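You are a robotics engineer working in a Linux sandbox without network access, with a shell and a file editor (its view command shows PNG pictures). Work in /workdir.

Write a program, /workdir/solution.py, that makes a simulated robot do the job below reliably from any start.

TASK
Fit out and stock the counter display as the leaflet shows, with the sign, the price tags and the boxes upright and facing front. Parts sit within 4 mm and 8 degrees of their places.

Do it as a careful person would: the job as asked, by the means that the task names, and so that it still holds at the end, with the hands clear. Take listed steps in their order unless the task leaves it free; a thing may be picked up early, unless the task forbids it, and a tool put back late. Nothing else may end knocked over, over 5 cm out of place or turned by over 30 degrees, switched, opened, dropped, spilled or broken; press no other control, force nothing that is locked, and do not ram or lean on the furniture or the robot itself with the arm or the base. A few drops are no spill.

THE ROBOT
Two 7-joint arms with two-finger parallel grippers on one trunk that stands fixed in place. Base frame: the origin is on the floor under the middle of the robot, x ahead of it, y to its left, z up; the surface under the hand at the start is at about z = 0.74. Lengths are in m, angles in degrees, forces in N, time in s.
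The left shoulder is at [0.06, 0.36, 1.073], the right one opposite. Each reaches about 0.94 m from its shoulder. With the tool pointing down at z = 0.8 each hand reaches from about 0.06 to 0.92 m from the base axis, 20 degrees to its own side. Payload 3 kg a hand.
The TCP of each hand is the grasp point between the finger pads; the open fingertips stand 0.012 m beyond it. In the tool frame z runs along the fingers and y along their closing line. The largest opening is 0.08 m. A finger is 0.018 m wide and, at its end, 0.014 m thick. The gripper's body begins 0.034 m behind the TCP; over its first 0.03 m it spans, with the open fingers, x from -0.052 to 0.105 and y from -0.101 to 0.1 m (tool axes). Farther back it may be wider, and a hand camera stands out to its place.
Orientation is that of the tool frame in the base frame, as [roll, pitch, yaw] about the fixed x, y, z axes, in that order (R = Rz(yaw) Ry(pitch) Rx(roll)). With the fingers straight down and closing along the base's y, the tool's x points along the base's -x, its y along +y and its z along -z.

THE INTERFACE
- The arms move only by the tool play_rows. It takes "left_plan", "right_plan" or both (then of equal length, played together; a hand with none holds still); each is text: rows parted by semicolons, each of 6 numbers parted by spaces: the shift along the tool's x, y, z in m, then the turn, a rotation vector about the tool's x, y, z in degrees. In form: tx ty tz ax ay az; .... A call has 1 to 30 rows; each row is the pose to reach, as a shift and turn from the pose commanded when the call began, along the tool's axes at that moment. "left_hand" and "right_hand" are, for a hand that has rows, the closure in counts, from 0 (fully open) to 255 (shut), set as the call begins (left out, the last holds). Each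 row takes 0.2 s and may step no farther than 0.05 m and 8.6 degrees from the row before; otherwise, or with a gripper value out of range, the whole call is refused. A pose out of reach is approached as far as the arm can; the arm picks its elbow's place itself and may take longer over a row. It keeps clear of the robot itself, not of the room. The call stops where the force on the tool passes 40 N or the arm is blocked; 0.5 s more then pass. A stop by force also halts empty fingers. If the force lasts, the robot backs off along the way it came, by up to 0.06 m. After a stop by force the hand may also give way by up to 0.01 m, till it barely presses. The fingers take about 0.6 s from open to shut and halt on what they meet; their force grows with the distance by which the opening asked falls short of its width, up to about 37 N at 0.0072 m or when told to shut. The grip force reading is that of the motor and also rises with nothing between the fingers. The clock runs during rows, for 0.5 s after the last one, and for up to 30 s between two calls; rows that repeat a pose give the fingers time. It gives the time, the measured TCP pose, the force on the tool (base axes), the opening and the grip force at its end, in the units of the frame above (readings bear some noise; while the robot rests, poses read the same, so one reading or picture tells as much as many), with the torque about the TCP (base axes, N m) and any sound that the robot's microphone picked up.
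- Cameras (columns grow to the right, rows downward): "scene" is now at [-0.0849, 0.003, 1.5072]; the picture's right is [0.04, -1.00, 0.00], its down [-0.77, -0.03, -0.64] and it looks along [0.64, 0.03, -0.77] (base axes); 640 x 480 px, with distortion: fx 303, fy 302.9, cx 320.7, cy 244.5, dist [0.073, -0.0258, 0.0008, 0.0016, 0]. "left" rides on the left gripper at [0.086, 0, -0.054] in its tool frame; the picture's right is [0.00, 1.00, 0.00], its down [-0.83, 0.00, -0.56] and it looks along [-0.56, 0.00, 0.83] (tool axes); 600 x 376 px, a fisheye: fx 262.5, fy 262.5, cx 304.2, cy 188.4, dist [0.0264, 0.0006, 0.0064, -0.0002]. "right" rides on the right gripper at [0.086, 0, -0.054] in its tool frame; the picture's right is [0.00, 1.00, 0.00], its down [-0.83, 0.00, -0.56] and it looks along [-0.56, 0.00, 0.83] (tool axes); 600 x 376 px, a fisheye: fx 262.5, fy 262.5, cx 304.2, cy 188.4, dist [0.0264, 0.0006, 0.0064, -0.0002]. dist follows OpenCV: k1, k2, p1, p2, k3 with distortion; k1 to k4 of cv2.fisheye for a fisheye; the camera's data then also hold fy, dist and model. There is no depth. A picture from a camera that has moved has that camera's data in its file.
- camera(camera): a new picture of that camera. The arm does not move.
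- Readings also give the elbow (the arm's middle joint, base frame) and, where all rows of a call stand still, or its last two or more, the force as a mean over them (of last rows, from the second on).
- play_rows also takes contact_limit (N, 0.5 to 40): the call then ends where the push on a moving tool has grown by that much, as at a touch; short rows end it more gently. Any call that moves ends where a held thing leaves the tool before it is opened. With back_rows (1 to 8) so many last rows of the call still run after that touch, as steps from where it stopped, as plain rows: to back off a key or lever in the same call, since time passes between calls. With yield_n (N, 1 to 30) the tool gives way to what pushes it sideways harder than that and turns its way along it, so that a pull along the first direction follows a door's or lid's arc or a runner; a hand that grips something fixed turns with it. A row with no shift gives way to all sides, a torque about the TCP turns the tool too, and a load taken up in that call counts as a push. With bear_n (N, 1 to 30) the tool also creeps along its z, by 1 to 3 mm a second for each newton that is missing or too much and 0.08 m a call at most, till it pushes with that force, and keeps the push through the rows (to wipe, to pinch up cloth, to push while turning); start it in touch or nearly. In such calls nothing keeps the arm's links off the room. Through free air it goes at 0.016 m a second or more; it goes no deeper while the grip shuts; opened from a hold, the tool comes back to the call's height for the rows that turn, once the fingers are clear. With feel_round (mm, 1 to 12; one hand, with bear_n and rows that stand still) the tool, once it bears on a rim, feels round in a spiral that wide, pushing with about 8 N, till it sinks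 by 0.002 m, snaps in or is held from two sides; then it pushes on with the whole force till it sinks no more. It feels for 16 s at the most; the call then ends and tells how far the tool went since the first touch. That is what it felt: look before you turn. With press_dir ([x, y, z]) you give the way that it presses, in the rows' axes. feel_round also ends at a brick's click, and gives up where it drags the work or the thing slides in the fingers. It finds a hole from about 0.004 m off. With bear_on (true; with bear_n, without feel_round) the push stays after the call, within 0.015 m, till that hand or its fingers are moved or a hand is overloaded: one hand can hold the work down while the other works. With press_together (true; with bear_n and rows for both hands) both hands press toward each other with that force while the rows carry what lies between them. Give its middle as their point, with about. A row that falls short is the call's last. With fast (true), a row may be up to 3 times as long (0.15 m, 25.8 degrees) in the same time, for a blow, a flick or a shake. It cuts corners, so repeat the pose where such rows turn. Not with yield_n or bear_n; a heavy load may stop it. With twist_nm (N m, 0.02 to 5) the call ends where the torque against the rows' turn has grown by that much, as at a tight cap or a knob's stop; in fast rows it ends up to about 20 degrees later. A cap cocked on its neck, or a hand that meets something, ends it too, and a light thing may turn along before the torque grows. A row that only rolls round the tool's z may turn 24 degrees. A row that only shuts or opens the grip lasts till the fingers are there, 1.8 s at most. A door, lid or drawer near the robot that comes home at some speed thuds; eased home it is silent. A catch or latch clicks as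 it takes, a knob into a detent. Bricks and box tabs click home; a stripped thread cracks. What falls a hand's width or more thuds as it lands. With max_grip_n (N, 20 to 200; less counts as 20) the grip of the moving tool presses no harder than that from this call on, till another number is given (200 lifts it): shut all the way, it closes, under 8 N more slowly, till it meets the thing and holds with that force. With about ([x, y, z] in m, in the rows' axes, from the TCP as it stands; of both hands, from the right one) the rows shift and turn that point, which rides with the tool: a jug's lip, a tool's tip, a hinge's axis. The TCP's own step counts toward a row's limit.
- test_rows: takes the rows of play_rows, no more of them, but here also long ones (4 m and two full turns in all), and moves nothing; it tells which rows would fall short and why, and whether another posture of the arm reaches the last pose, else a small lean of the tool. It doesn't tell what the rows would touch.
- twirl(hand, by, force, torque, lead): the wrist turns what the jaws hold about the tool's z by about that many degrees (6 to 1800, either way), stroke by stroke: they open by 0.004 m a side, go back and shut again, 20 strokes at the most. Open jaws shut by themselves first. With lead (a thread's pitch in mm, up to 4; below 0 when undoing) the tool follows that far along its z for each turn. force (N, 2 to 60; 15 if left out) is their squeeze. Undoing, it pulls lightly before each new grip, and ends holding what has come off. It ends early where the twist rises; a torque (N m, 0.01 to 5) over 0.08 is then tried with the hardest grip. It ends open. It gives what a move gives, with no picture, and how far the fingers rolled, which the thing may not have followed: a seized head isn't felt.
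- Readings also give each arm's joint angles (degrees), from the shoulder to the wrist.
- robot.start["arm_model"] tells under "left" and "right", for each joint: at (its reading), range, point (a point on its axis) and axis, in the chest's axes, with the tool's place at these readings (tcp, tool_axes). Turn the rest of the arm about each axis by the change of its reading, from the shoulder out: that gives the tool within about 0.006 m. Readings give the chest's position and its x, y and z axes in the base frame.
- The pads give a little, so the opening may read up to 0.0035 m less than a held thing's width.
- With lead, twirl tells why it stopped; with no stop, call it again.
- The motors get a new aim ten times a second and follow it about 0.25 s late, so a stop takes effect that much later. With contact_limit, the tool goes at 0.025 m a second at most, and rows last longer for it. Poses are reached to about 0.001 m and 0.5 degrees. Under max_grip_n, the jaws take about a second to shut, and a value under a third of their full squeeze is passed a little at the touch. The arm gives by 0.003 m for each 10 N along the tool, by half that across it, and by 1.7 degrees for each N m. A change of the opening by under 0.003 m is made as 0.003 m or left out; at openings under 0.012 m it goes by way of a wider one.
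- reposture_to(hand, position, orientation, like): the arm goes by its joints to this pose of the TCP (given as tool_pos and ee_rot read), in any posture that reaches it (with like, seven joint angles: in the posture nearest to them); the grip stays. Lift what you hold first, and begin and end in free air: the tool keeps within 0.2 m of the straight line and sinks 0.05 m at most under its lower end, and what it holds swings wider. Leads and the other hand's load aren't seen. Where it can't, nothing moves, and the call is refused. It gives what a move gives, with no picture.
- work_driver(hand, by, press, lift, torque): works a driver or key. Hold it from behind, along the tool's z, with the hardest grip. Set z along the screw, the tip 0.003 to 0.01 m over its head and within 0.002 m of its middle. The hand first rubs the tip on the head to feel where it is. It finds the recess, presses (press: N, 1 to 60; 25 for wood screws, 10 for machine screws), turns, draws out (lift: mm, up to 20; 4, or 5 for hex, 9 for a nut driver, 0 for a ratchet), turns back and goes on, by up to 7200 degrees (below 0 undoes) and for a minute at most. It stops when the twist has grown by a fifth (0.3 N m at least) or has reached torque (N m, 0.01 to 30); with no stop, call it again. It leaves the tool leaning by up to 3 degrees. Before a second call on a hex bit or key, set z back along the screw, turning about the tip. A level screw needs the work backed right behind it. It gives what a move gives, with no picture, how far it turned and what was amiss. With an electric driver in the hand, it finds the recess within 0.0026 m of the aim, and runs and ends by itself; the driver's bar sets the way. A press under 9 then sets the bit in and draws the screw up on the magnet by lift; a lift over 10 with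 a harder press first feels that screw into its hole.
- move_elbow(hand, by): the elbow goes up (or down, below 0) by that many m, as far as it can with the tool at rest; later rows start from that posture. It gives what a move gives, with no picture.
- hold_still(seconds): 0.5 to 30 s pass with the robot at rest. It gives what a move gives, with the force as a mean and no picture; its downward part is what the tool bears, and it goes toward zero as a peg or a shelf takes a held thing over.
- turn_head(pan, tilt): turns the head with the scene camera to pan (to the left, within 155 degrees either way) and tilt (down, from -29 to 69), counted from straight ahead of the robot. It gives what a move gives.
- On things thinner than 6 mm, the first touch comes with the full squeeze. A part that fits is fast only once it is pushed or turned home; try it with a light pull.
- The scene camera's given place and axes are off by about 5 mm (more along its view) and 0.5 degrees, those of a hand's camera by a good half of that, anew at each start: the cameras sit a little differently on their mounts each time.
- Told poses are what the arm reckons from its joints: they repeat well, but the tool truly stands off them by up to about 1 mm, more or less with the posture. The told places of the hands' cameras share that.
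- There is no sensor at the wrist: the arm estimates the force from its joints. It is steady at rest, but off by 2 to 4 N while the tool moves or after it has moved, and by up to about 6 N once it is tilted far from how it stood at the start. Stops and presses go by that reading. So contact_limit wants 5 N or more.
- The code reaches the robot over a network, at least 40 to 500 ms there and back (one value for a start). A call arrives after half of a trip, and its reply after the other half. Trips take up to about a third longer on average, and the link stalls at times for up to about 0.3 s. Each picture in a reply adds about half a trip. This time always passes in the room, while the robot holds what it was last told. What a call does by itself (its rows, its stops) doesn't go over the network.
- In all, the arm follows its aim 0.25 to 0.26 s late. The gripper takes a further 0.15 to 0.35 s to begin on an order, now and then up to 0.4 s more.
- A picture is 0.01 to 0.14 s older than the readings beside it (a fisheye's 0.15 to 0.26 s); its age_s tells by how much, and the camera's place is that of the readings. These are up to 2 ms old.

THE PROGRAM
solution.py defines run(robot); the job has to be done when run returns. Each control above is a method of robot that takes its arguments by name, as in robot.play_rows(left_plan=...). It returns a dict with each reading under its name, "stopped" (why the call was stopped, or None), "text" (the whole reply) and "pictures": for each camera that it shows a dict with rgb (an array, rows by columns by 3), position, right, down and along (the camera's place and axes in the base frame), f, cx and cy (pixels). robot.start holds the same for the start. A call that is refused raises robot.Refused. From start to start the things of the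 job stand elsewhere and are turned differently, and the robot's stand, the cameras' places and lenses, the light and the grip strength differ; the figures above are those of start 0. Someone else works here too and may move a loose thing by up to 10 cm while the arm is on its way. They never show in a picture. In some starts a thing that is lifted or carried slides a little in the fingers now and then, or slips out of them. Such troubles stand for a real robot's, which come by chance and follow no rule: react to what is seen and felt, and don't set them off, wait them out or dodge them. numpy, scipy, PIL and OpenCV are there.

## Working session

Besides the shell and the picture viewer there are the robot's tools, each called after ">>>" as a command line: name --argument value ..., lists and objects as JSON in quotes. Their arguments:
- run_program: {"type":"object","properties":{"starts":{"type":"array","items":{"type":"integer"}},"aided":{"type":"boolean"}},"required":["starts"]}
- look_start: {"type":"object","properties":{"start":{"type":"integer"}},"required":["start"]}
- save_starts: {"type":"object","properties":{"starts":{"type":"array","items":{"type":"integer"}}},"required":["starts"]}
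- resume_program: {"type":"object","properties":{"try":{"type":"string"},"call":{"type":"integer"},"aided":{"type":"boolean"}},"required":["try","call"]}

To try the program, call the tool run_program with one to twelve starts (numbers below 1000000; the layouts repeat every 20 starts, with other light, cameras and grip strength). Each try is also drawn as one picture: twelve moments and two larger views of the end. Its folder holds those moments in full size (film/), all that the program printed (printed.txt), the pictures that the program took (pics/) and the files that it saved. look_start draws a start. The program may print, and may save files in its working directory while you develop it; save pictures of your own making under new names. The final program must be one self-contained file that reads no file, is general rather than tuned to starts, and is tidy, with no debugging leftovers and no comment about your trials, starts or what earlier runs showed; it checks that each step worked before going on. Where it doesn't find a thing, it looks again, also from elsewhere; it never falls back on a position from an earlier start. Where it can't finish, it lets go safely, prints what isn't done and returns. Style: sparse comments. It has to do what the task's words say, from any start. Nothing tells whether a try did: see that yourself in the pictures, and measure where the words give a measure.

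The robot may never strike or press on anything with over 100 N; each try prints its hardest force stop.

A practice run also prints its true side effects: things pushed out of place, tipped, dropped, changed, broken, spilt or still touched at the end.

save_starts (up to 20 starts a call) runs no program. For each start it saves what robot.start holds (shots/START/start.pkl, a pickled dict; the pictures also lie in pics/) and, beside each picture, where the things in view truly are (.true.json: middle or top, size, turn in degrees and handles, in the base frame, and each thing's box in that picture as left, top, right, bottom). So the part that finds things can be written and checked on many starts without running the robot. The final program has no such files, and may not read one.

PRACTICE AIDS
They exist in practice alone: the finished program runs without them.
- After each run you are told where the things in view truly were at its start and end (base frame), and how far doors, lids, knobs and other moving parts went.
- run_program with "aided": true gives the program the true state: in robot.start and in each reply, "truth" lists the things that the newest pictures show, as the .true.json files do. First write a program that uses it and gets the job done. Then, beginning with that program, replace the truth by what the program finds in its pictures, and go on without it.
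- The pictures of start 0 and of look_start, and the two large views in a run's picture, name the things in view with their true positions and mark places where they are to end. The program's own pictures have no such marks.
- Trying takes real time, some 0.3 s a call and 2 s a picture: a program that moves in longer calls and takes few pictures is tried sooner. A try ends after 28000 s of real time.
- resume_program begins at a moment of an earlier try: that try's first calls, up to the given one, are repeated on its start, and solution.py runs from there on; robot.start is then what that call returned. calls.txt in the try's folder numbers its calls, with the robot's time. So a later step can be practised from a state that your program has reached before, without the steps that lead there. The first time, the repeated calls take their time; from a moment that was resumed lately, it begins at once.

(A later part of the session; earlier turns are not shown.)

```bash
cd /workdir; cat src/p3_plan.py src/p4_body.py
```

```text
# ---------------------------------------------------------------- reach and clearance

RULED_OUT = 40


class Arm:
    """One arm's kinematics, with the elbow kept up."""

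    def __init__(self, start, hand):
        model = start['arm_model'][hand]
        chest = frame(start['chest position'], np.array(start['chest axes']).T)
        self.points = apply(chest, model['point'])
        self.axes = unit(np.array(model['axis']) @ chest[:3, :3].T)
        self.home = chest @ frame(model['tcp'], np.array(model['tool_axes']).T)
        self.zero = np.array(model['at']) * DEG
        self.low, self.high = (np.array(model['range']) + [6, -6]).T * DEG
        self.low[3] = 36 * DEG
        self.low[2] = self.high[2] = 0
        self.neighbour = apply(chest, start['arm_model'][other(hand)]['point'][0])
        self.squeeze = 30

    def forward(self, q):
        T, points, axes = np.tile(np.eye(4), (len(q), 1, 1)), [], []
        for point, axis, angle in zip(self.points, self.axes, (q - self.zero).T):
            points.append(T[:, :3, :3] @ point + T[:, :3, 3])
            axes.append(T[:, :3, :3] @ axis)
            R = Rotation.from_rotvec(np.outer(angle, axis)).as_matrix()
            T = T @ frames(point - R @ point, R)
        return T @ self.home, np.stack(points, 1), np.stack(axes, 1)

    def bearings(self, T):
        """The direction from the shoulder to the wrist, and the tool's twist from it."""
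        wrist = T[:, :3, 3] - 0.207 * T[:, :3, 2] - self.points[0]
        bearing, M = np.arctan2(wrist[:, 1], wrist[:, 0]), T @ DOWN
        return bearing, np.arctan2(M[:, 1, 0] - M[:, 0, 1], M[:, 0, 0] + M[:, 1, 1]) - bearing

    def solve(self, T):
        """Joint angles that come nearest to each pose, and by how much they miss it."""
        (bearing, twist), (_, twist0) = self.bearings(T), self.bearings(self.home[None])
        q = np.tile(np.array([0, 25, 0, 100, 0, 55, 0]) * DEG, (len(T), 1))
        q[:, 0] = self.axes[0, 2] * bearing
        middle = (self.low[6] + self.high[6]) / 2
        q[:, 6] = (self.zero[6] + self.axes[6, 2] * (twist - twist0) - middle + np.pi) % (2 * np.pi) - np.pi + middle
        q = q.clip(self.low, self.high)
        for _ in range(16):
            at, points, axes = self.forward(q)
            swing = Rotation.from_matrix(T[:, :3, :3] @ at[:, :3, :3].transpose(0, 2, 1)).as_rotvec()
            error = np.c_[T[:, :3, 3] - at[:, :3, 3], swing]
            J = np.concatenate([np.cross(axes, at[:, None, :3, 3] - points), axes], 2)
            free = np.ones(q.shape)
            for _ in range(2):
                K = J * free[..., None]
                step = np.linalg.solve(K @ K.transpose(0, 2, 1) + 3e-4 * np.eye(7), K @ error[..., None])[..., 0]
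                free[((q <= self.low) & (step <= 0)) | ((q >= self.high) & (step >= 0))] = 0
            q = (q + step / np.maximum(abs(step).max(1, keepdims=True) / 0.35, 1)).clip(self.low, self.high)
        return q, norm(error * [1, 1, 1, 0.2, 0.2, 0.2], axis=1)

    def strain(self, T):
        """A cost for postures near the end of the arm's reach, the end of a joint's travel or the other arm."""
        q, miss = self.solve(T)
        room = np.minimum(q - self.low, self.high - q)[:, [1, 4, 5, 6]].min(1) / DEG
        cost = 3 * ramp(q[:, 3] / DEG, 65, 36) ** 2 + 3 * ramp(room, 20, 0) ** 2 + 3 * ramp(abs(q[:, 4]) / DEG, 40, 130)
        apart = np.min([norm((T[:, :3, 3] - back * T[:, :3, 2] - self.neighbour)[:, :2], axis=1) for back in (0, 0.2)], 0)
        cost += 3 * ramp(apart, 0.35, 0.27) + RULED_OUT * (apart < 0.27)
        cost += 7 * ramp(q[:, 3] / DEG, 45, 36) + ramp(q[:, 3] / DEG, 150, 168)
        return cost + (miss > 0.7 * MM) * (RULED_OUT + 2 * miss / MM)


FAN = np.array([[0, np.cos(a), np.sin(a)] for a in np.arange(9, 180, 9) * DEG])


def clearance(poses, solids, obstacles):
    """For each pose, a lower bound of the gap between unrotated solids carried at it and the obstacles."""
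    centres, halves = np.array([s.pose[:3, 3] for s in solids]), np.array([s.half for s in solids])
    size = (norm(centres, axis=1) + norm(halves, axis=1)).max()
    gap = np.full(len(poses), 0.1)
    for obstacle in obstacles:
        T = inv(obstacle.pose) @ poses
        R = T[:, :3, :3]
        apart = abs(centres @ R.transpose(0, 2, 1) + T[:, None, :3, 3]) - halves @ abs(R).transpose(0, 2, 1)
        near = (apart - obstacle.half).max(2).min(1) < gap
        near &= norm(np.maximum(abs(T[:, :3, 3]) - obstacle.half, 0), axis=1) < size + gap
        if not near.any():
            continue
        T, R = T[near], R[near]
        own = R.transpose(0, 2, 1)
        fixed = np.r_[np.eye(3), FAN] if obstacle.round else np.eye(3)
        crossed = unit(np.cross(own[:, :, None], np.eye(3)).reshape(-1, 9, 3))
        n = np.concatenate([np.broadcast_to(fixed, (len(T), *fixed.shape)), own, crossed], 1)
        if obstacle.round:
            width = abs(n[..., 0]) * obstacle.half[0] + norm(n[..., 1:], axis=2) * obstacle.half[1]
        else:
            width = abs(n) @ obstacle.half
        width = width + (norm(n, axis=2) < 0.5)
        m = n @ R
        apart = abs(m @ centres.T + n @ T[:, :3, 3:]) - abs(m) @ halves.T - width[..., None]
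        gap[near] = np.minimum(gap[near], apart.max(1).min(1))
    return gap


def raised(T, height):
    return shift(z=height) @ T


# ---------------------------------------------------------------- choosing grasps

# pick and grip: the tool's pose in the thing's frame, taking and setting down; wide and slack: the
# openings for that; release: where the thing is let go, just over its seat if the fingers lack room.
Grasp = namedtuple('Grasp', 'cost hand side thing pick grip release wide slack')


# How far from its middle a roll may be held without swinging down, in mm for each newton of squeeze.
LEVERS = {SILVER: 2.75, GREEN: 3.5, RED: 3.7}


def grip_poses(along, height, side, lean, roll):
    spin = turns('x', roll)
    centres = (spin[:, :, 2] * height[:, None] + np.outer(along, [1, 0, 0])) * MM
    return frames(centres, spin @ turns('y', lean)) @ turn('z', side) @ DOWN


def grasp_bounds(thing, bold):
    """Limits in mm and degrees of: along, height, lean, roll, roll at the pick, drop, miss to the side."""
    kind = thing.kind
    a, _, c = np.array(kind.half) / MM
    if kind.form == 'roll':
        roll, drop, miss = (55, 32, 19) if bold else (45, 11, 9)
        return np.array([[13 - a, a - 13], [3, 6], [-45, 45], [-roll, roll], [-35, 35], [0, drop], [-miss, miss]])
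    height, drop = ([c - 22, c - 8], 0) if kind.form == 'plate' else ([c - 20, c - 3], 22)
    skew = 12 * (kind == BOX and abs(tilt(thing.pose)) > 25)  # the closing jaws square it up
    return np.array([[11 - a, a - 11], height, [-60, 60], [0, 0], [-skew, skew], [0, drop], [0, 0]])


def lift_height(kind):
    """How far a thing must rise to be clear of its holder or cradle."""
    return (42 if kind == SIGN else 27) * MM


def tightness(gap, enough, least):
    """A cost that grows as a gap falls under enough mm, and rules it out under least."""
    gap = gap / MM
    return 4 * np.maximum((enough - gap) / (enough - least), 0) ** 1.5 + (gap < least) * (RULED_OUT + 2 * (least - gap))


def best_opening(tools, openings, obstacles, enough):
    """Of the openings, widest first, the one that leaves the fingers most room, with its cost."""
    costs = np.array([tightness(clearance(tools, fingers(w), obstacles), enough, -1) + 0.3 * k
                      for k, w in enumerate(openings)])
    return costs.min(0), openings[costs.argmin(0)]


def place_costs(arm, kind, goal, side, X, obstacles):
    along, height, lean, roll, _, drop, miss = X.T
    a, width, c = kind.half[0], 2 * kind.half[1], kind.half[2]
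    grips = grip_poses(along, height, side, lean, roll)
    release = np.tile(goal, (len(X), 1, 1))
    release[:, :3, 3] += (np.outer(drop, [0, 0, 1]) + np.outer(miss, goal[:3, 1])) * MM
    tools, bare = release @ grips, grip_poses(along, height, side, lean, 0 * roll)
    end = inv(bare @ CAMERA) @ [a if side else -a, 0, c, 1]
    cost = 2 * (along * MM / a) ** 2 + (lean / 30) ** 2 + abs(lean) / 30 + (roll / 40) ** 2 + abs(roll) / 80
    cost += drop / 30 + 0.1 * abs(height - (4.5 if kind.form == 'roll' else c / MM - 22))
    if kind.form == 'roll':
        cost += np.interp(drop, (0, 11, 24, 32), (0, 1, 4.2, 10)) + np.interp(abs(miss), (0, 9, 19), (0, 1.1, 4.4))
        cost += RULED_OUT * (abs(miss) > drop)
        cost += 20 * np.maximum(abs(along) / arm.squeeze - LEVERS[kind], 0) + 5 * ramp(abs(along), 70, 86) ** 2
    # On letting go the jaws swing wide for a moment. A roll that they nudge rolls back, a box stays off its place.
    cost += (12 if kind == BOX else 1) * ramp(clearance(tools, fingers(width + 14 * MM), obstacles), 4 * MM, -3 * MM)
    cost += 2.5 * ramp(np.arctan2(-end[:, 1], end[:, 2]) / DEG, 20, 36)
    cost += tightness(clearance(bare, PALM + WRIST, [Thing(kind, np.eye(4)).solid]), 12, 6)
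    cost += tightness(clearance(tools, PALM + WRIST, obstacles), 14, 2.5)
    slacks = width + np.array([14, 9] if kind.form == 'plate' else [10, 6, 2.5]) * MM
    tight, slack = best_opening(tools, slacks, obstacles, 3)
    above = raised(tools, lift_height(kind) + 8 * MM)
    cost += tight + tightness(clearance(above, hand_solids(width), obstacles), 3, 0)
    return cost + np.maximum(arm.strain(tools), arm.strain(above)), grips, release, slack


def pick_costs(arm, thing, side, flip, X, obstacles):
    kind = thing.kind
    picks = turn('z', flip) @ grip_poses(X[:, 0], X[:, 1], side, X[:, 2], X[:, 4])
    tools = thing.pose @ picks
    wides = 2 * kind.half[1] + np.array([26, 16] if kind.form == 'plate' else [26, 16, 10, 6, 3]) * MM
    cost, wide = best_opening(tools, wides, obstacles, 6)
    cost += tightness(clearance(tools, PALM + WRIST, obstacles), 14, 2.5) + abs(X[:, 4]) / 30
    cost += 2 * norm(tools[:, :2, 3] - arm.points[0, :2], axis=1)
    return cost + np.maximum(arm.strain(tools), arm.strain(raised(tools, lift_height(kind) + 8 * MM))), picks, wide


def search_grasps(arms, things, goal, obstacles, failed, bold):
    """Yields a grasp for each promising hand and side, improved by random search."""
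    kind, effort = things[0].kind, 3 if bold else 1
    low, high = grasp_bounds(things[0], bold).T
    around = obstacles(things[0] if len(things) == 1 else None)
    seeds = []
    for (hand, arm), side in product(arms.items(), (0, 180)):
        near = [t for t in things if norm(t.pose[:3, 3] - arm.points[0]) < 1.05]
        if not near:
            continue
        X = RANDOM.uniform(low, high, (effort * (1200 if kind.form == 'roll' else 300), len(low)))
        X[:, 2:] *= RANDOM.choice([0, 1], X[:, 2:].shape, p=[0.35, 0.65])
        X[:, 5] = np.maximum(X[:, 5], abs(X[:, 6]))
        cost, options = place_costs(arm, kind, goal, side, X, around)[0], []
        order = np.argsort(cost)[:40 * effort]
        for thing, flip in product(near, flips(kind)):
            total = cost[order] + pick_costs(arm, thing, side, flip, X[order], obstacles(thing))[0]
            options.append((total.min(), hand, side, thing, flip, X[order[np.argsort(total)[:4 * effort]]]))
        seeds.append(min(options, key=lambda s: s[0]))
    least = min([seed[0] for seed in seeds], default=0)
    for first, hand, side, thing, flip, X in seeds:
        if least < 5 and first > 1.5 * least + 2 + 3 * len(failed):
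            continue
        for size in np.geomspace(0.12, 0.015, 3 + 2 * effort):
            mutants = np.repeat(X, 30, 0)
            mutants += RANDOM.normal(size=mutants.shape) * (RANDOM.random(mutants.shape) < 0.5) * size * (high - low)
            X = np.r_[X, mutants.clip(low, high)]
            cost, grips, release, slack = place_costs(arms[hand], kind, goal, side, X, around)
            more, picks, wide = pick_costs(arms[hand], thing, side, flip, X, obstacles(thing))
            order = np.argsort(cost + more)
            X, k = X[order[:4 * effort]], order[0]
        cost = cost[k] + more[k] + 3 * failed.count((hand, side))
        yield Grasp(cost, hand, side, thing, picks[k], grips[k], release[k], wide[k], slack[k])


def choose_grasp(arms, things, goal, obstacles, failed=()):
    """The best way to take one of the things to goal, or None. obstacles(thing) lists all but that thing."""
    found = []
    for bold in (False, True):
        if not any(grasp.cost < 7 for grasp in found):
            found += search_grasps(arms, things, goal, obstacles, failed, bold)
    return cheapest(found)


def cheapest(grasps):
    return min((grasp for grasp in grasps if grasp.cost < RULED_OUT), key=lambda grasp: grasp.cost, default=None)


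def pinch_costs(plate, across, X, obstacles):
    """Pinches across one axis of a plate. X: a spot on it, the slant, how far beyond the TCP the spot is, the skew."""
    base = (turn('z', 90), np.eye(4), turn('x', 90))[across]
    a, b, c = abs(base[:3, :3].T) @ plate.kind.half
    grips = frames(X[:, :2] @ [[a, 0, 0], [0, 0, c]], turns('y', X[:, 2]))
    grips[:, :3, 3] -= grips[:, :3, 2] * X[:, 3:4] * MM
    tools = plate.pose @ base @ grips @ frames(0, turns('x', X[:, 4]))
    pad = apply(shift(z=3.5 * MM), grid(np.linspace(-8, 8, 9), [0], np.linspace(-8, 8, 17)))
    touch = (abs(pad @ grips[:, :3, :3].transpose(0, 2, 1) + grips[:, None, :3, 3]) < [a, 1, c]).all(2).mean(1)
    touch /= min(min(a, c) / (8 * MM), 1)
    cost = 8 * ramp(touch, 0.9, 0.25) + RULED_OUT * (touch < 0.25) + 4 * ramp(X[:, 3], 4, 11) + (X[:, 4] / 12) ** 2
    cost += 2 * (1 + tools[:, 2, 2]) + RULED_OUT * (tools[:, 2, 2] > -0.3) + 2 * (across != 1) + norm(X[:, :2], axis=1)
    wides = np.minimum(2 * b + np.array([30, 16] if across == 1 else [16, 8]) * MM, OPEN)
    tight, wide = best_opening(tools, wides, obstacles, 3)
    cost += tight + tightness(clearance(tools, fingers(2 * b + 3 * MM), obstacles), 1, -2)
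    cost += tightness(clearance(tools, PALM + WRIST, obstacles + [plate.solid]), 10, 3)
    return cost, base @ grips, tools, wide


def choose_pinch(arms, plate, obstacles, failed=()):
    """The best way to lift a fallen plate, by its faces or by two edges, or None."""
    found, obstacles = [], [s for s in obstacles if clearance(plate.pose[None], [plate.solid._replace(pose=np.eye(4))], [s]) < 0.1]
    for across in np.flatnonzero(2 * np.array(plate.kind.half) < OPEN - 5 * MM):
        high = np.array([1, 1, 180, 11, 30 if across == 1 else 12])
        low = -high * [1, 1, 1, 0, 1]
        X = RANDOM.uniform(low, high, (3000, 5))
        for size in (0.1, 0.05, 0.03):
            X = X[np.argsort(pinch_costs(plate, across, X, obstacles)[0])[:60]]
            X = np.r_[X, (np.repeat(X, 15, 0) + RANDOM.normal(size=(15 * len(X), 5)) * size * high).clip(low, high)]
        cost, grips, tools, wide = pinch_costs(plate, across, X, obstacles)
        order = np.argsort(cost)[:150]
        for (hand, arm), side in product(arms.items(), (0, 180)):
            picks = tools[order] @ turn('z', side)
            total = cost[order] + np.maximum(arm.strain(picks), arm.strain(raised(picks, 40 * MM)))
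            total += tightness(clearance(picks, WRIST, obstacles + [plate.solid]), 10, 3) + 3 * failed.count((hand, across))
            k = order[total.argmin()]
            pick, grip = inv(plate.pose) @ tools[k] @ turn('z', side), grips[k] @ turn('z', side)
            found.append(Grasp(total.min(), hand, across, plate, pick, grip, None, wide[k], wide[k]))
    return cheapest(found)


def meeting_poses(hand):
    """Poses in which a hand holds something out to the other one."""
    s = 1 if hand == 'left' else -1
    angles = np.array(list(product(range(0, 360, 15), (-30, 0, 30), range(0, 81, 20)))) * [1, 1, -s]
    return frames((0.45, s * 0.11, 1.12), turns('zyx', angles)) @ DOWN


def choose_relay(arms, giver, grip, plate, goals, obstacles):
    """The other hand's grasp on a plate that giver holds, to take it to one of the goals; and the giver's pose for that."""
    taker, kind, poses, found = other(giver), plate.kind, meeting_poses(giver), []
    strain = arms[giver].strain(poses) + tightness(clearance(poses, hand_solids(OPEN), obstacles), 40, 15)
    poses, strain = poses[strain < RULED_OUT], strain[strain < RULED_OUT]
    width, wide = 2 * abs(grip[:3, 1]) @ kind.half, 2 * kind.half[1] + 20 * MM
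    for goal, side, roll in product(goals, (0, 180), (0, 180) if kind == DIVIDER else (0,)):
        held = turn('x', roll) @ grip
        holding = placed(held, hand_solids(width) + fingers(min(width + 16 * MM, OPEN)))
        X = RANDOM.uniform(*grasp_bounds(plate, False).T, (600, 7))
        cost, grips, _, slack = place_costs(arms[taker], kind, goal, side, X, obstacles)
        gap = np.min([clearance(grips @ shift(z=-back * MM), hand_solids(wide), holding) for back in (0, 30)], 0)
        cost += tightness(gap, 18, 6)
        for k in np.argsort(cost)[:3]:
            tools = poses @ inv(held) @ grips[k]
            wrists = ((poses - tools) @ [0, 0, -0.207, 1])[:, 1] * np.sign(poses[0, 1, 3])
            total = cost[k] + strain + arms[taker].strain(tools) + tightness(wrists, 330, 200)
            total += tightness(clearance(tools, hand_solids(wide), obstacles), 40, 15)
            j = total.argmin()
            pick = inv(poses[j]) @ tools[j]
            found.append((Grasp(total[j], taker, side, plate, pick, grips[k], goal, wide, slack[k]), poses[j]))
    grasp, pose = min(found, key=lambda f: f[0].cost)
    return (grasp, pose) if grasp.cost < RULED_OUT else (None, None)


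def choose_touch(arms, spots, opening, obstacles):
    """A hand and its pose with the fingertips at one of the spots, which are (cost, frame); None if neither gets there."""
    choices = list(product(spots, range(-24, 25, 8), (90, -90)))
    tools = np.array([T @ turn('x', roll) @ shift(z=12 * MM) @ turn('z', side) @ DOWN for (_, T), roll, side in choices])
    cost = np.array([cost + 0.1 * abs(roll) for (cost, _), roll, _ in choices])
    cost += tightness(clearance(tools, PALM + WRIST, obstacles), 14, 4)
    cost += tightness(clearance(tools, fingers(opening), obstacles), 4, 1)
    costs = {hand: cost + arm.strain(tools) for hand, arm in arms.items()}
    hand = min(costs, key=lambda hand: costs[hand].min())
    return (hand, tools[costs[hand].argmin()]) if costs[hand].min() < RULED_OUT else None


# ---------------------------------------------------------------- moving and looking

class Setback(Exception):
    """A step went wrong; another attempt may still succeed."""


def twist(T):
    """The tool's turn about the vertical, in degrees from DOWN."""
    M = T @ DOWN
    return np.arctan2(M[1, 0] - M[0, 1], M[0, 0] + M[1, 1]) / DEG


def paced(path, stride, swing=7 * DEG):
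    """Poses along a path, a stride or a swing apart at most, easing in and out."""
    steps = [offset(A, B) for A, B in zip(path, path[1:])]
    effort = np.cumsum([0] + [max(norm(d[:3]) / stride, norm(d[3:]) / swing) + 1e-9 for d in steps])
    if effort[-1] > 3 and stride > 0.01:
        shares = np.r_[0.3, 0.7, np.ones(int(np.ceil(effort[-1])) - 2), 0.7, 0.3]
    else:
        shares = np.ones(int(np.ceil(effort[-1])))
    marks = np.interp(np.cumsum(shares) / shares.sum() * effort[-1], effort, np.arange(len(path)))
    return [path[k] @ nudge(steps[k] * (m - k)) for m, k in zip(marks, np.minimum(marks.astype(int), len(steps) - 1))]


class Body:
    """The robot's controls in terms of poses."""

    def __init__(self, robot):
        self.robot, self.reading = robot, robot.start
        self.arms = {hand: Arm(robot.start, hand) for hand in HANDS}
        self.mounts = {hand: np.eye(4) for hand in HANDS}
        self.biases = {hand: np.zeros(3) for hand in HANDS}
        self.whites = {}
        self.lenses = {hand: View(robot.start['pictures'][hand], hand=hand, opening=OPEN) for hand in HANDS}

    def call(self, control, **arguments):
        try:
            self.reading = {**self.reading, **getattr(self.robot, control)(**arguments)}
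        except self.robot.Refused as refusal:
            raise Setback(f'{control} was refused ({refusal})')
        return self.reading

    def tool(self, hand):
        """The tool's pose, in agreement with the told place of its camera."""
        R = Rotation.from_euler('xyz', self.reading[hand + '_ee_rot'], degrees=True).as_matrix()
        return frame(self.reading[hand + '_tool_pos'] + self.biases[hand], R)

    def opening(self, hand):
        return self.reading[hand + '_opening']

    def look(self, camera):
        picture = self.call('camera', camera=camera)['pictures'][camera]
        if camera == 'scene':
            return View(picture)
        view = View(picture, self.mounts[camera], self.whites.get(camera), camera, self.opening(camera))
        self.biases[camera] += 0.4 * (view.tool - self.tool(camera))[:3, 3].clip(-1.5 * MM, 1.5 * MM)
        return view

    def play(self, hand, poses, opening=None, rest=2, **options):
        """Goes through the poses and rests; tells why the move was stopped, or None."""
        poses = list(poses) + [poses[-1]] * rest
        if opening is not None:
            options[hand + '_hand'] = int(round(255 * np.clip(1 - opening / OPEN, 0, 1)))
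        for chunk in np.array_split(poses, int(np.ceil(len(poses) / 22))):
            rows = [offset(self.tool(hand), T) / [1, 1, 1, DEG, DEG, DEG] for T in chunk]
            options[hand + '_plan'] = '; '.join(' '.join(f'{x:.5f}' for x in row) for row in rows)
            if self.call('play_rows', **options)['stopped']:
                return self.reading['stopped']
            if differ(self.tool(hand), chunk[-1], 15, 5):
                return f'the {hand} arm fell short'
        return None

    def follow(self, hand, path, stride):
        stopped = self.play(hand, paced(path, stride))
        if stopped:
            raise Setback(stopped)

    def line(self, hand, *poses, stride=0.01):
        self.follow(hand, [self.tool(hand), *poses], stride)

    def settle(self, hand, pose):
        for _ in range(3):
            if not differ(self.tool(hand), pose, 0.35, 0.2):
                break
            self.line(hand, pose)

    def feel(self, hand, pose, limit, stride=2.5 * MM):
        """Creeps toward pose until a touch; tells how far short it stopped."""
        self.play(hand, paced([self.tool(hand), pose], stride), rest=1, contact_limit=limit)
        return norm(self.tool(hand)[:3, 3] - pose[:3, 3])

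    def grip(self, hand, opening):
        self.play(hand, [self.tool(hand)], opening, rest=5)

    def reaches(self, hand, pose):
        return self.arms[hand].strain(pose[None])[0] < RULED_OUT

    def route(self, hand, goal, obstacles, load):
        """A path to goal by way of the joints, no higher than the obstacles ask."""
        arm, start, best = self.arms[hand], self.tool(hand), None
        for height in (0, 0.9, 0.95, 1.0, 1.05, 1.1, 1.15, 1.2):
            ups = [raised(T, max(height - T[2, 3], 0)) for T in (start, goal)]
            stops = arm.solve(np.array([start, blend(start, ups[0], 0.5), *ups, blend(goal, ups[1], 0.5), goal]))[0]
            q = np.concatenate([np.linspace(a, b, int(abs(b - a).max() / (2 * DEG)) + 2) for a, b in zip(stops, stops[1:])])
            path = arm.forward(q)[0]
            gap = clearance(path, hand_solids(self.opening(hand)), obstacles)
            if load:
                gap = np.minimum(gap, clearance(path @ load.pose, [load._replace(pose=np.eye(4))], obstacles))
            gone = np.cumsum(np.r_[0, norm(np.diff(path[:, :3, 3], axis=0), axis=1)])
            wanted = np.minimum(np.minimum(gap[0] + 0.15 * gone, gap[-1] + 0.15 * (gone[-1] - gone)), 0.025)
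            lack = (wanted - gap).max()
            if best is None or lack < best[0] - 1 * MM:
                best = lack, [start, *path[1:-1], goal], gap.min() - min(gap[0], gap[-1], 0)
            if lack < 2 * MM:
                break
        if best[2] < -1 * MM:
            raise Setback('there is no free way')
        return best[1]

    def travel(self, hand, goal, obstacles, load=None):
        """Moves through free air, holding load (a solid in the tool's frame) if there is one."""
        self.follow(hand, self.route(hand, goal, obstacles, load), 0.042)

    def untwist(self, hand):
        """Brings a drifted elbow back up; call it in free air."""
        if abs(self.reading[hand + '_joint angles'][2]) > 25:
            like = self.arms[hand].solve(self.tool(hand)[None])[0][0] / DEG
            with suppress(Setback):
                self.call('reposture_to', hand=hand, position=list(self.reading[hand + '_tool_pos']),
                          orientation=list(self.reading[hand + '_ee_rot']), like=like.tolist())
                self.call('hold_still', seconds=1)  # the arm still sways, and pictures lag behind

    def vantages(self, hand, centre, points, distance, yaw, asides, obstacles, shun):
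        """Tool poses from which the camera sees the points, preferably not from the eye shun, as (cost, pose)."""
        poses, costs = [], []
        for dyaw, lean, slant, aside, far in product([0, 180] + both([25, 50, 90, 135]), (0, 15, -15, -30),
                                                     (23, 35), asides, (1, 1.3)):
            T = turn('z', yaw + dyaw) @ turn('y', lean) @ DOWN
            ray = unit(np.array([-np.sin(slant * DEG), aside, np.cos(slant * DEG)]))
            poses.append(shift(*centre) @ T @ shift(*(-far * distance * ray - CAMERA[:3, 3])))
            costs.append(abs(dyaw) / 60 + abs(lean) / 20 + (slant - 23) / 20 + 3 * (far - 1) + 0.5 * asides.index(aside))
        poses = np.array(poses)
        costs = costs + self.arms[hand].strain(poses) + tightness(clearance(poses, hand_solids(OPEN), obstacles), 50, 20)
        if shun is not None:
            costs += 6 * ramp(norm((poses @ CAMERA)[:, :3, 3] - shun, axis=1), 0.12, 0.04)
        lens, found = self.lenses[hand], []
        for k in np.argsort(costs)[:40]:
            if costs[k] < min([RULED_OUT] + [cost for cost, _ in found]):
                lens.pose = poses[k] @ CAMERA
                found.append((costs[k] + 10 * (1 - lens.shows(points, obstacles).mean()), poses[k]))
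        return found
```

```bash
cd /workdir; cat src/p5_room.py
```

```text
# ---------------------------------------------------------------- what is where

PARK = {'left': shift(0.32, 0.62, 1.15) @ DOWN, 'right': shift(0.32, -0.62, 1.15) @ DOWN}
BARE_TABLE, LADEN_TABLE = (block(0, 2000, -1500, 1500, 700, TABLE / MM + trays) for trays in (0, 8))
ROOM_WALL = block(1040, 2000, -1500, 1500, 700, 2000)
RASTER = grid((400, 680), (0, 250, -250, 500, -500), [TABLE / MM + 30])
LOOSE = spread(5, 5, 5, 8, 5, 5)
GROUPS = ((RED,), (GREEN,), (SILVER,), (BOX,), (SIGN, DIVIDER, *TAGS.values()))


def rim_points(thing):
    a, b, c = np.array(thing.kind.half) / MM
    return apply(thing.pose, grid(np.linspace(-a, a, 5), both([b + 1]), [12 if thing.kind.form == 'roll' else c + 1]))


def overlap(a, b):
    return clearance(a.pose[None], [Solid(np.eye(4), np.array(a.kind.half) * [0.9, 0.6, 0.6])], [b.solid])[0] < 0


class Room:
    """What is known of the things on the table, and the ways to find out more."""

    def __init__(self, body, kit):
        self.body, self.kit = body, kit
        self.display, self.fixtures, self.rack, self.things = None, [ROOM_WALL], [], []
        self.glimpsed, self.dropped = [], {}
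        self.steady = False  # whether the display has been doubted and found in its place

    def obstacles(self, but=None):
        """All but this thing; round a fallen plate also the bare table, the rack and the rails."""
        solids = self.fixtures + [t.solid for t in self.things + self.glimpsed if t is not but]
        if but and but.fallen:
            return [BARE_TABLE, *solids, *self.rack, *placed(self.display, DISPLAY + RAILS)]
        return [LADEN_TABLE, *solids, *([] if self.display is None else placed(self.display, DISPLAY))]

    def blockers(self, thing):
        return self.obstacles(thing) + (holder(thing) if thing.kind.form == 'plate' and not thing.fallen else [])

    def missing(self, kind):
        return self.kit.count(kind) - sum(t.kind == kind for t in self.things)

    def on_display(self, pose):
        return (abs(apply(inv(self.display), pose[:3, 3]))[:2] < BASE[0].half[:2]).all()

    def park(self, hand):
        if differ(self.body.tool(hand), PARK[hand], 20, 10):
            self.body.travel(hand, PARK[hand], self.obstacles())
            self.body.untwist(hand)

    def go(self, hand, pose):
        self.park(other(hand))
        self.body.travel(hand, pose, self.obstacles())

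    def overviews(self):
        """Pictures of the table from the head, with the hands out of the way."""
        for pan in (0, 25, -25):
            for hand in HANDS:
                self.park(hand)
            self.body.call('turn_head', pan=pan, tilt=50)
            yield self.body.look('scene')

    def look_at(self, centre, points, distance, hands=HANDS, yaw=0, asides=(0,), shun=None):
        body = self.body
        choices = [(cost + 2 * norm(centre - body.arms[hand].points[0]), hand, pose) for hand in hands
                   for cost, pose in body.vantages(hand, centre, points, distance, yaw, asides, self.obstacles(), shun)]
        if not choices:
            raise Setback('there is no place to look from')
        _, hand, pose = min(choices, key=lambda c: c[0])
        self.go(hand, pose)
        body.untwist(hand)
        if body.opening(hand) < OPEN - 4 * MM:
            body.grip(hand, OPEN)
        return body.look(hand)

    def look_closely(self, thing, hands, yaw, shun=None):
        """A picture of one thing from above and, unless it is a roll, a little from its front."""
        front = np.sign((turn('z', yaw) @ DOWN)[:3, 1] @ thing.pose[:3, 1]) or 1
        asides = {'plate': (0.4, -0.4), 'box': (0.5, -0.5), 'roll': (0, 0.3, -0.3)}[thing.kind.form]
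        top = raised(thing.pose, thing.kind.half[2] * 0.7)[:3, 3]
        distance = 0.155 + 0.7 * thing.kind.half[0]
        return self.look_at(top, rim_points(thing), distance, hands, yaw, [a * front for a in asides], shun)

    def survey(self):
        scene = next(self.overviews())
        for _, pose in spot_leaflet(scene)[:1]:
            self.fixtures += placed(pose, [LEAFLET._replace(half=LEAFLET.half + 0.015)])
        for kind in (SIGN, DIVIDER, BOX, SILVER, RED, GREEN):
            self.glimpsed += self.glimpse(scene, kind)[:self.missing(kind)]
        self.find_display(scene)
        for kinds in GROUPS:
            rough = [t for t in self.glimpsed if t.kind in kinds]
            if rough:
                centre = np.median([t.pose[:3, 3] for t in rough], 0) - np.array([0.03, 0, 0.02]) * (SIGN in kinds)
                points = np.concatenate([rim_points(t) for t in rough])
                view = self.look_at(centre, np.r_[[centre], points[norm(points - centre, axis=1) < 0.3]], 0.33)
                self.glimpsed = [t for t in self.glimpsed if t not in rough]
                for kind in kinds:
                    self.detect(view, kind, centre, 0.28)
        dev('survey', self)  #DEV
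        for kinds in GROUPS[::-1]:
            clues = [t.pose[:3, 3] for t in self.things if t.kind in kinds]
            for kind in kinds:
                while self.missing(kind) and self.search(kind, clues and [np.mean(clues, 0)]):
                    pass
        self.rack = [s for t in self.things if t.kind.form == 'plate' for s in holder(t)]

    def find_display(self, *scenes):
        """Measures the display, and with it the hand cameras; what stands on it moves along with it."""
        known = [] if self.display is None else [self.display]
        riders = [(t, inv(pose) @ t.pose) for pose in known for t in self.things if self.on_display(t.pose)]
        points = grid((-220, -110, 0, 110, 220), (-150, 0, 150), [120])

        def assume(pose):
            self.display = pose
            for thing, seat in riders:
                thing.pose = pose @ seat

        spotted = (pose for scene in chain(scenes, self.overviews()) for _, pose in spot_display(scene)[:2])
        for rough in chain(known, spotted):
            assume(rough)
            views = [self.look_at(apply(rough, (0, 0, 0.05)), apply(rough, points), 0.31, [hand], side * yaw)
                     for hand, side in zip(HANDS, (1, -1)) for yaw in (20, -45, -110)]
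            if not any(rough is pose for pose in known):
                for _, pose in spot_display(views[1], rough)[:1]:
                    assume(pose)
            fit, mounts = calibrate(views, self.display, [t.solid for t in self.things + self.glimpsed])
            dev('calibrated', self, fit)  #DEV
            self.steady = fit.support > 0.35 and any(not differ(pose, fit.pose, 3, 1) for pose in known)
            if fit.support > 0.5:
                assume(fit.pose)
                self.body.mounts = mounts
                self.body.whites = {h: np.median([v.white for v in views if v.hand == h], 0) for h in HANDS}
            if fit.support > 0.5 or self.steady:
                return
        raise Setback('the display was not found')

    def glimpse(self, scene, kind):
        """Rough places of things of this kind that aren't known yet."""
        found = [Thing(kind, pose) for _, pose in spot(scene, kind, (0.55, 0, footing(kind)), 0.8, 4 * MM)]
        return [t for t in found if not any(known.kind == kind and overlap(t, known) for known in self.things)]

    def detect(self, view, kind, centre, extent):
        """Adds the missing things of this kind that the picture shows; tells whether there were any."""
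        found, before = [], len(self.things)
        for score, pose in spot(view, kind, (*centre[:2], footing(kind)), extent, 2 * MM):
            thing = Thing(kind, pose)
            fit = fit_thing([view], thing, self.blockers(thing), spread(10, 10, 0.3, 0, 0, 5))
            in_sight = view.shows(rim_points(thing), self.obstacles()).mean() > 0.45
            bare_table = kind == SILVER and fit.ends < 0.55
            if in_sight and not bare_table and fit.support > max(0.55, 0.22 / score) and fit.count > 15:
                away = fit.pose[0, 1 if kind.form == 'plate' else 0] > 0
                found.append((score * fit.support, Thing(kind, fit.pose @ turn('z', 0 if away else 180))))
        for _, thing in sorted(found, key=lambda f: -f[0]):
            if self.missing(kind) and not any(overlap(thing, known) for known in self.things):
                self.things.append(thing)
        return len(self.things) > before

    def scan(self, kind, centre, yaw):
        with suppress(Setback):
            view = self.look_at(centre, centre + grid((-100, 0, 100), (-100, 0, 100), [40]), 0.3, yaw=yaw)
            dev('note', self, 'scan', kind.name, str(centre.round(2)))  #DEV
            return self.detect(view, kind, centre, 0.28)
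        return False

    def circle(self, centre):
        """Pictures of a spot from three sides."""
        points, first = centre + grid((-60, 0, 60), (-60, 0, 60), [20]), RANDOM.uniform(-20, 20)
        return [self.look_at(centre, points, 0.24, yaw=first + yaw) for yaw in (0, 100, -100)]

    def hunt(self, kind, origin):
        """Looks for a plate that fell from origin, however it lies; tells whether it turned up."""
        centre = np.r_[origin[:2, 3], TABLE + (0.065 if self.on_display(origin) else 0.015)]
        views, thing = self.circle(centre), Thing(kind, origin)
        thing.fallen = True
        known, blockers = [t for t in self.things if t.kind == kind], self.blockers(thing)
        starts = [shift(z=z * MM) for z in (-16, -8, 8)]
        fits = [refit(views, Thing(kind, pose), blockers, LOOSE, starts) for pose in spot_fallen(views, kind, origin, known)]
        fit = max(fits, key=lambda fit: fit.support + 0.3 * fit.ends + 0.1 * ramp(fit.count, 0, 200))
        dev('hunt', self, views[0], thing, fit)  #DEV
        if fit.support < 0.7 or fit.ends < 0.55 or fit.count < 60 or any(not differ(t.pose, fit.pose, 15, 180) for t in known):
            return False
        thing.pose = righted(views, Thing(kind, fit.pose @ turn('x', 180 * (fit.pose[2, 2] < 0))), blockers)
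        upright = shift(*thing.pose[:2, 3], footing(kind)) @ turn('z', heading(thing.pose))
        in_rack = any(not differ(upright, slot.pose @ turn('z', yaw), 30, 5) for slot in self.rack for yaw in (0, 180))
        self.things.append(Thing(kind, upright) if in_rack and not differ(upright, thing.pose, 4, 6) else thing)
        return True

    def search(self, kind, clues=()):
        """Looks from one place after another for a missing thing; tells whether it turned up."""
        with suppress(Setback):
            if kind in self.dropped and self.hunt(kind, self.dropped[kind]):
                return True
        glimpses = (t.pose[:3, 3] for scene in self.overviews() for t in self.glimpse(scene, kind)[:2])
        spots = chain(product(clues, (60, -60, 0)), ((centre, 0) for centre in chain(glimpses, RASTER)))
        return any(self.scan(kind, centre, yaw) for centre, yaw in spots)

    def recover(self, thing, last_seen):
        self.things.remove(thing)
        if thing.kind.form == 'plate':
            self.dropped[thing.kind] = last_seen
        self.search(thing.kind, [np.r_[last_seen[:2, 3], footing(thing.kind)]])

    def review(self, things):
        """Looks again at what lies loose round these things, as it may have been moved."""
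        near = [t for t in self.things if any(not differ(t.pose, thing.pose, 200, 180) for thing in things)]
        for thing in near:
            if thing in self.things and not thing.on_end and (thing in things or not self.on_display(thing.pose)):
                with suppress(Setback):
                    self.confirm(thing, HANDS, 0)

    def orient(self, box, views, yaw):
        """Finds out by its stripe which way a box lies, looking from other sides if need be."""
        ways, blockers = list(product((0, 90, -90, 180), (0, 180))), self.blockers(box)
        poses = [box.pose @ turn('z', flip) @ turn('x', roll) for roll, flip in ways]
        while True:
            scores = [sum(stripe_seen(view, pose, blockers) for view in views) for pose in poses]
            best = np.argmax(scores)
            if scores[best] > 0 or len(views) > 3:
                break
            band = apply(poses[best], STRIPE)
            views.append(self.look_at(box.pose[:3, 3], band, 0.23, HANDS, yaw, (0.5, -0.5), views[-1].eye))
        dev('note', self, 'ORIENT', str(ways[best]), fmt(scores, 0)) if best or len(views) > 2 else 0  #DEV
        box.overturned, flip = ways[best]
        box.pose = box.pose @ turn('z', flip)

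    def remeasure(self, thing, views):
        """Fits a thing that may have been pushed aside, or may rest on something with one end or one edge."""
        kind, blockers = thing.kind, self.blockers(thing)
        flat = Thing(kind, raised(level(thing.pose), kind.half[2] - abs(thing.pose[2, :3]) @ kind.half))
        skews = [shift(x * MM) for x in (-6, 6)] + [shift(y=y * MM) @ turn('z', a) for y in (-8, 8) for a in (-4, 0, 4)]
        fit = refit(views, flat, blockers, spread(6, 6, 0.5, 0, 0.3, 4), skews)
        if fit.support >= 0.8:
            return fit
        tips = [tipped(kind, end, degrees) for end in (-1, 1) for degrees in (4, 8, 13, 19)]
        if kind == BOX:
            tips += [shift(x * MM, y * MM, 7 * MM) @ turn('x', roll)
                     for x, y, roll in product((-8, 0, 8), (-7, 0, 7), (-27, -12, 12, 27, 45))]
        raked = refit(views, flat, blockers, spread(6, 6, 3, 6 if kind == BOX else 2 * (kind.form == 'plate'), 3, 4), tips)
        return raked if raked.support > fit.support + 0.12 and raked.pose[2, 3] > flat.pose[2, 3] - 1.5 * MM else fit

    def confirm(self, thing, hands, yaw):
        """Corrects a thing's pose by a close look, or by two where one leaves doubt; tells whether it is there."""
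        if thing.fallen:
            return self.confirm_fallen(thing)
        views, blockers = [self.look_closely(thing, hands, yaw)], self.blockers(thing)
        least = 0.42 if thing.kind.form == 'roll' else 0.55
        fit = fit_thing(views, thing, blockers, spread(4, 4, 0.5, 0, 0.5, 3))
        dev('measure', self, views[0], thing, fit)  #DEV
        if fit.support < least + 0.15 or fit.ends < 0.5 or differ(thing.pose, fit.pose, 2.8, 3):
            views.append(self.look_closely(thing, HANDS, yaw, views[0].eye))
            fit = self.remeasure(thing, views)
            dev('again', self, views[1], thing, fit)  #DEV
        seen = Thing(thing.kind, fit.pose)
        singly = (fit_thing([view], seen, blockers, spread(1, 1, 0.3, 0, 0, 0), (3, 2, 2)) for view in views)
        if not any(f.support > least and f.ends > 0.45 for f in chain([fit], singly)):
            self.recover(thing, thing.pose)
            return False
        thing.pose = fit.pose
        if thing.kind == BOX:
            self.orient(thing, views, yaw)
        elif 180 not in flips(thing.kind) and any(faces_backward(view, thing, blockers) for view in views):
            dev('note', self, 'BACKWARD')  #DEV
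            thing.pose = thing.pose @ turn('z', 180)
        return True

    def confirm_fallen(self, thing):
        fit = refit(self.circle(thing.pose[:3, 3]), thing, self.blockers(thing), LOOSE, jolts(6, LOOSE))
        dev('again', self, None, thing, fit)  #DEV
        if fit.support > 0.7 and fit.ends > 0.55:
            thing.pose = fit.pose
        else:
            self.recover(thing, thing.pose)
        return thing in self.things
```

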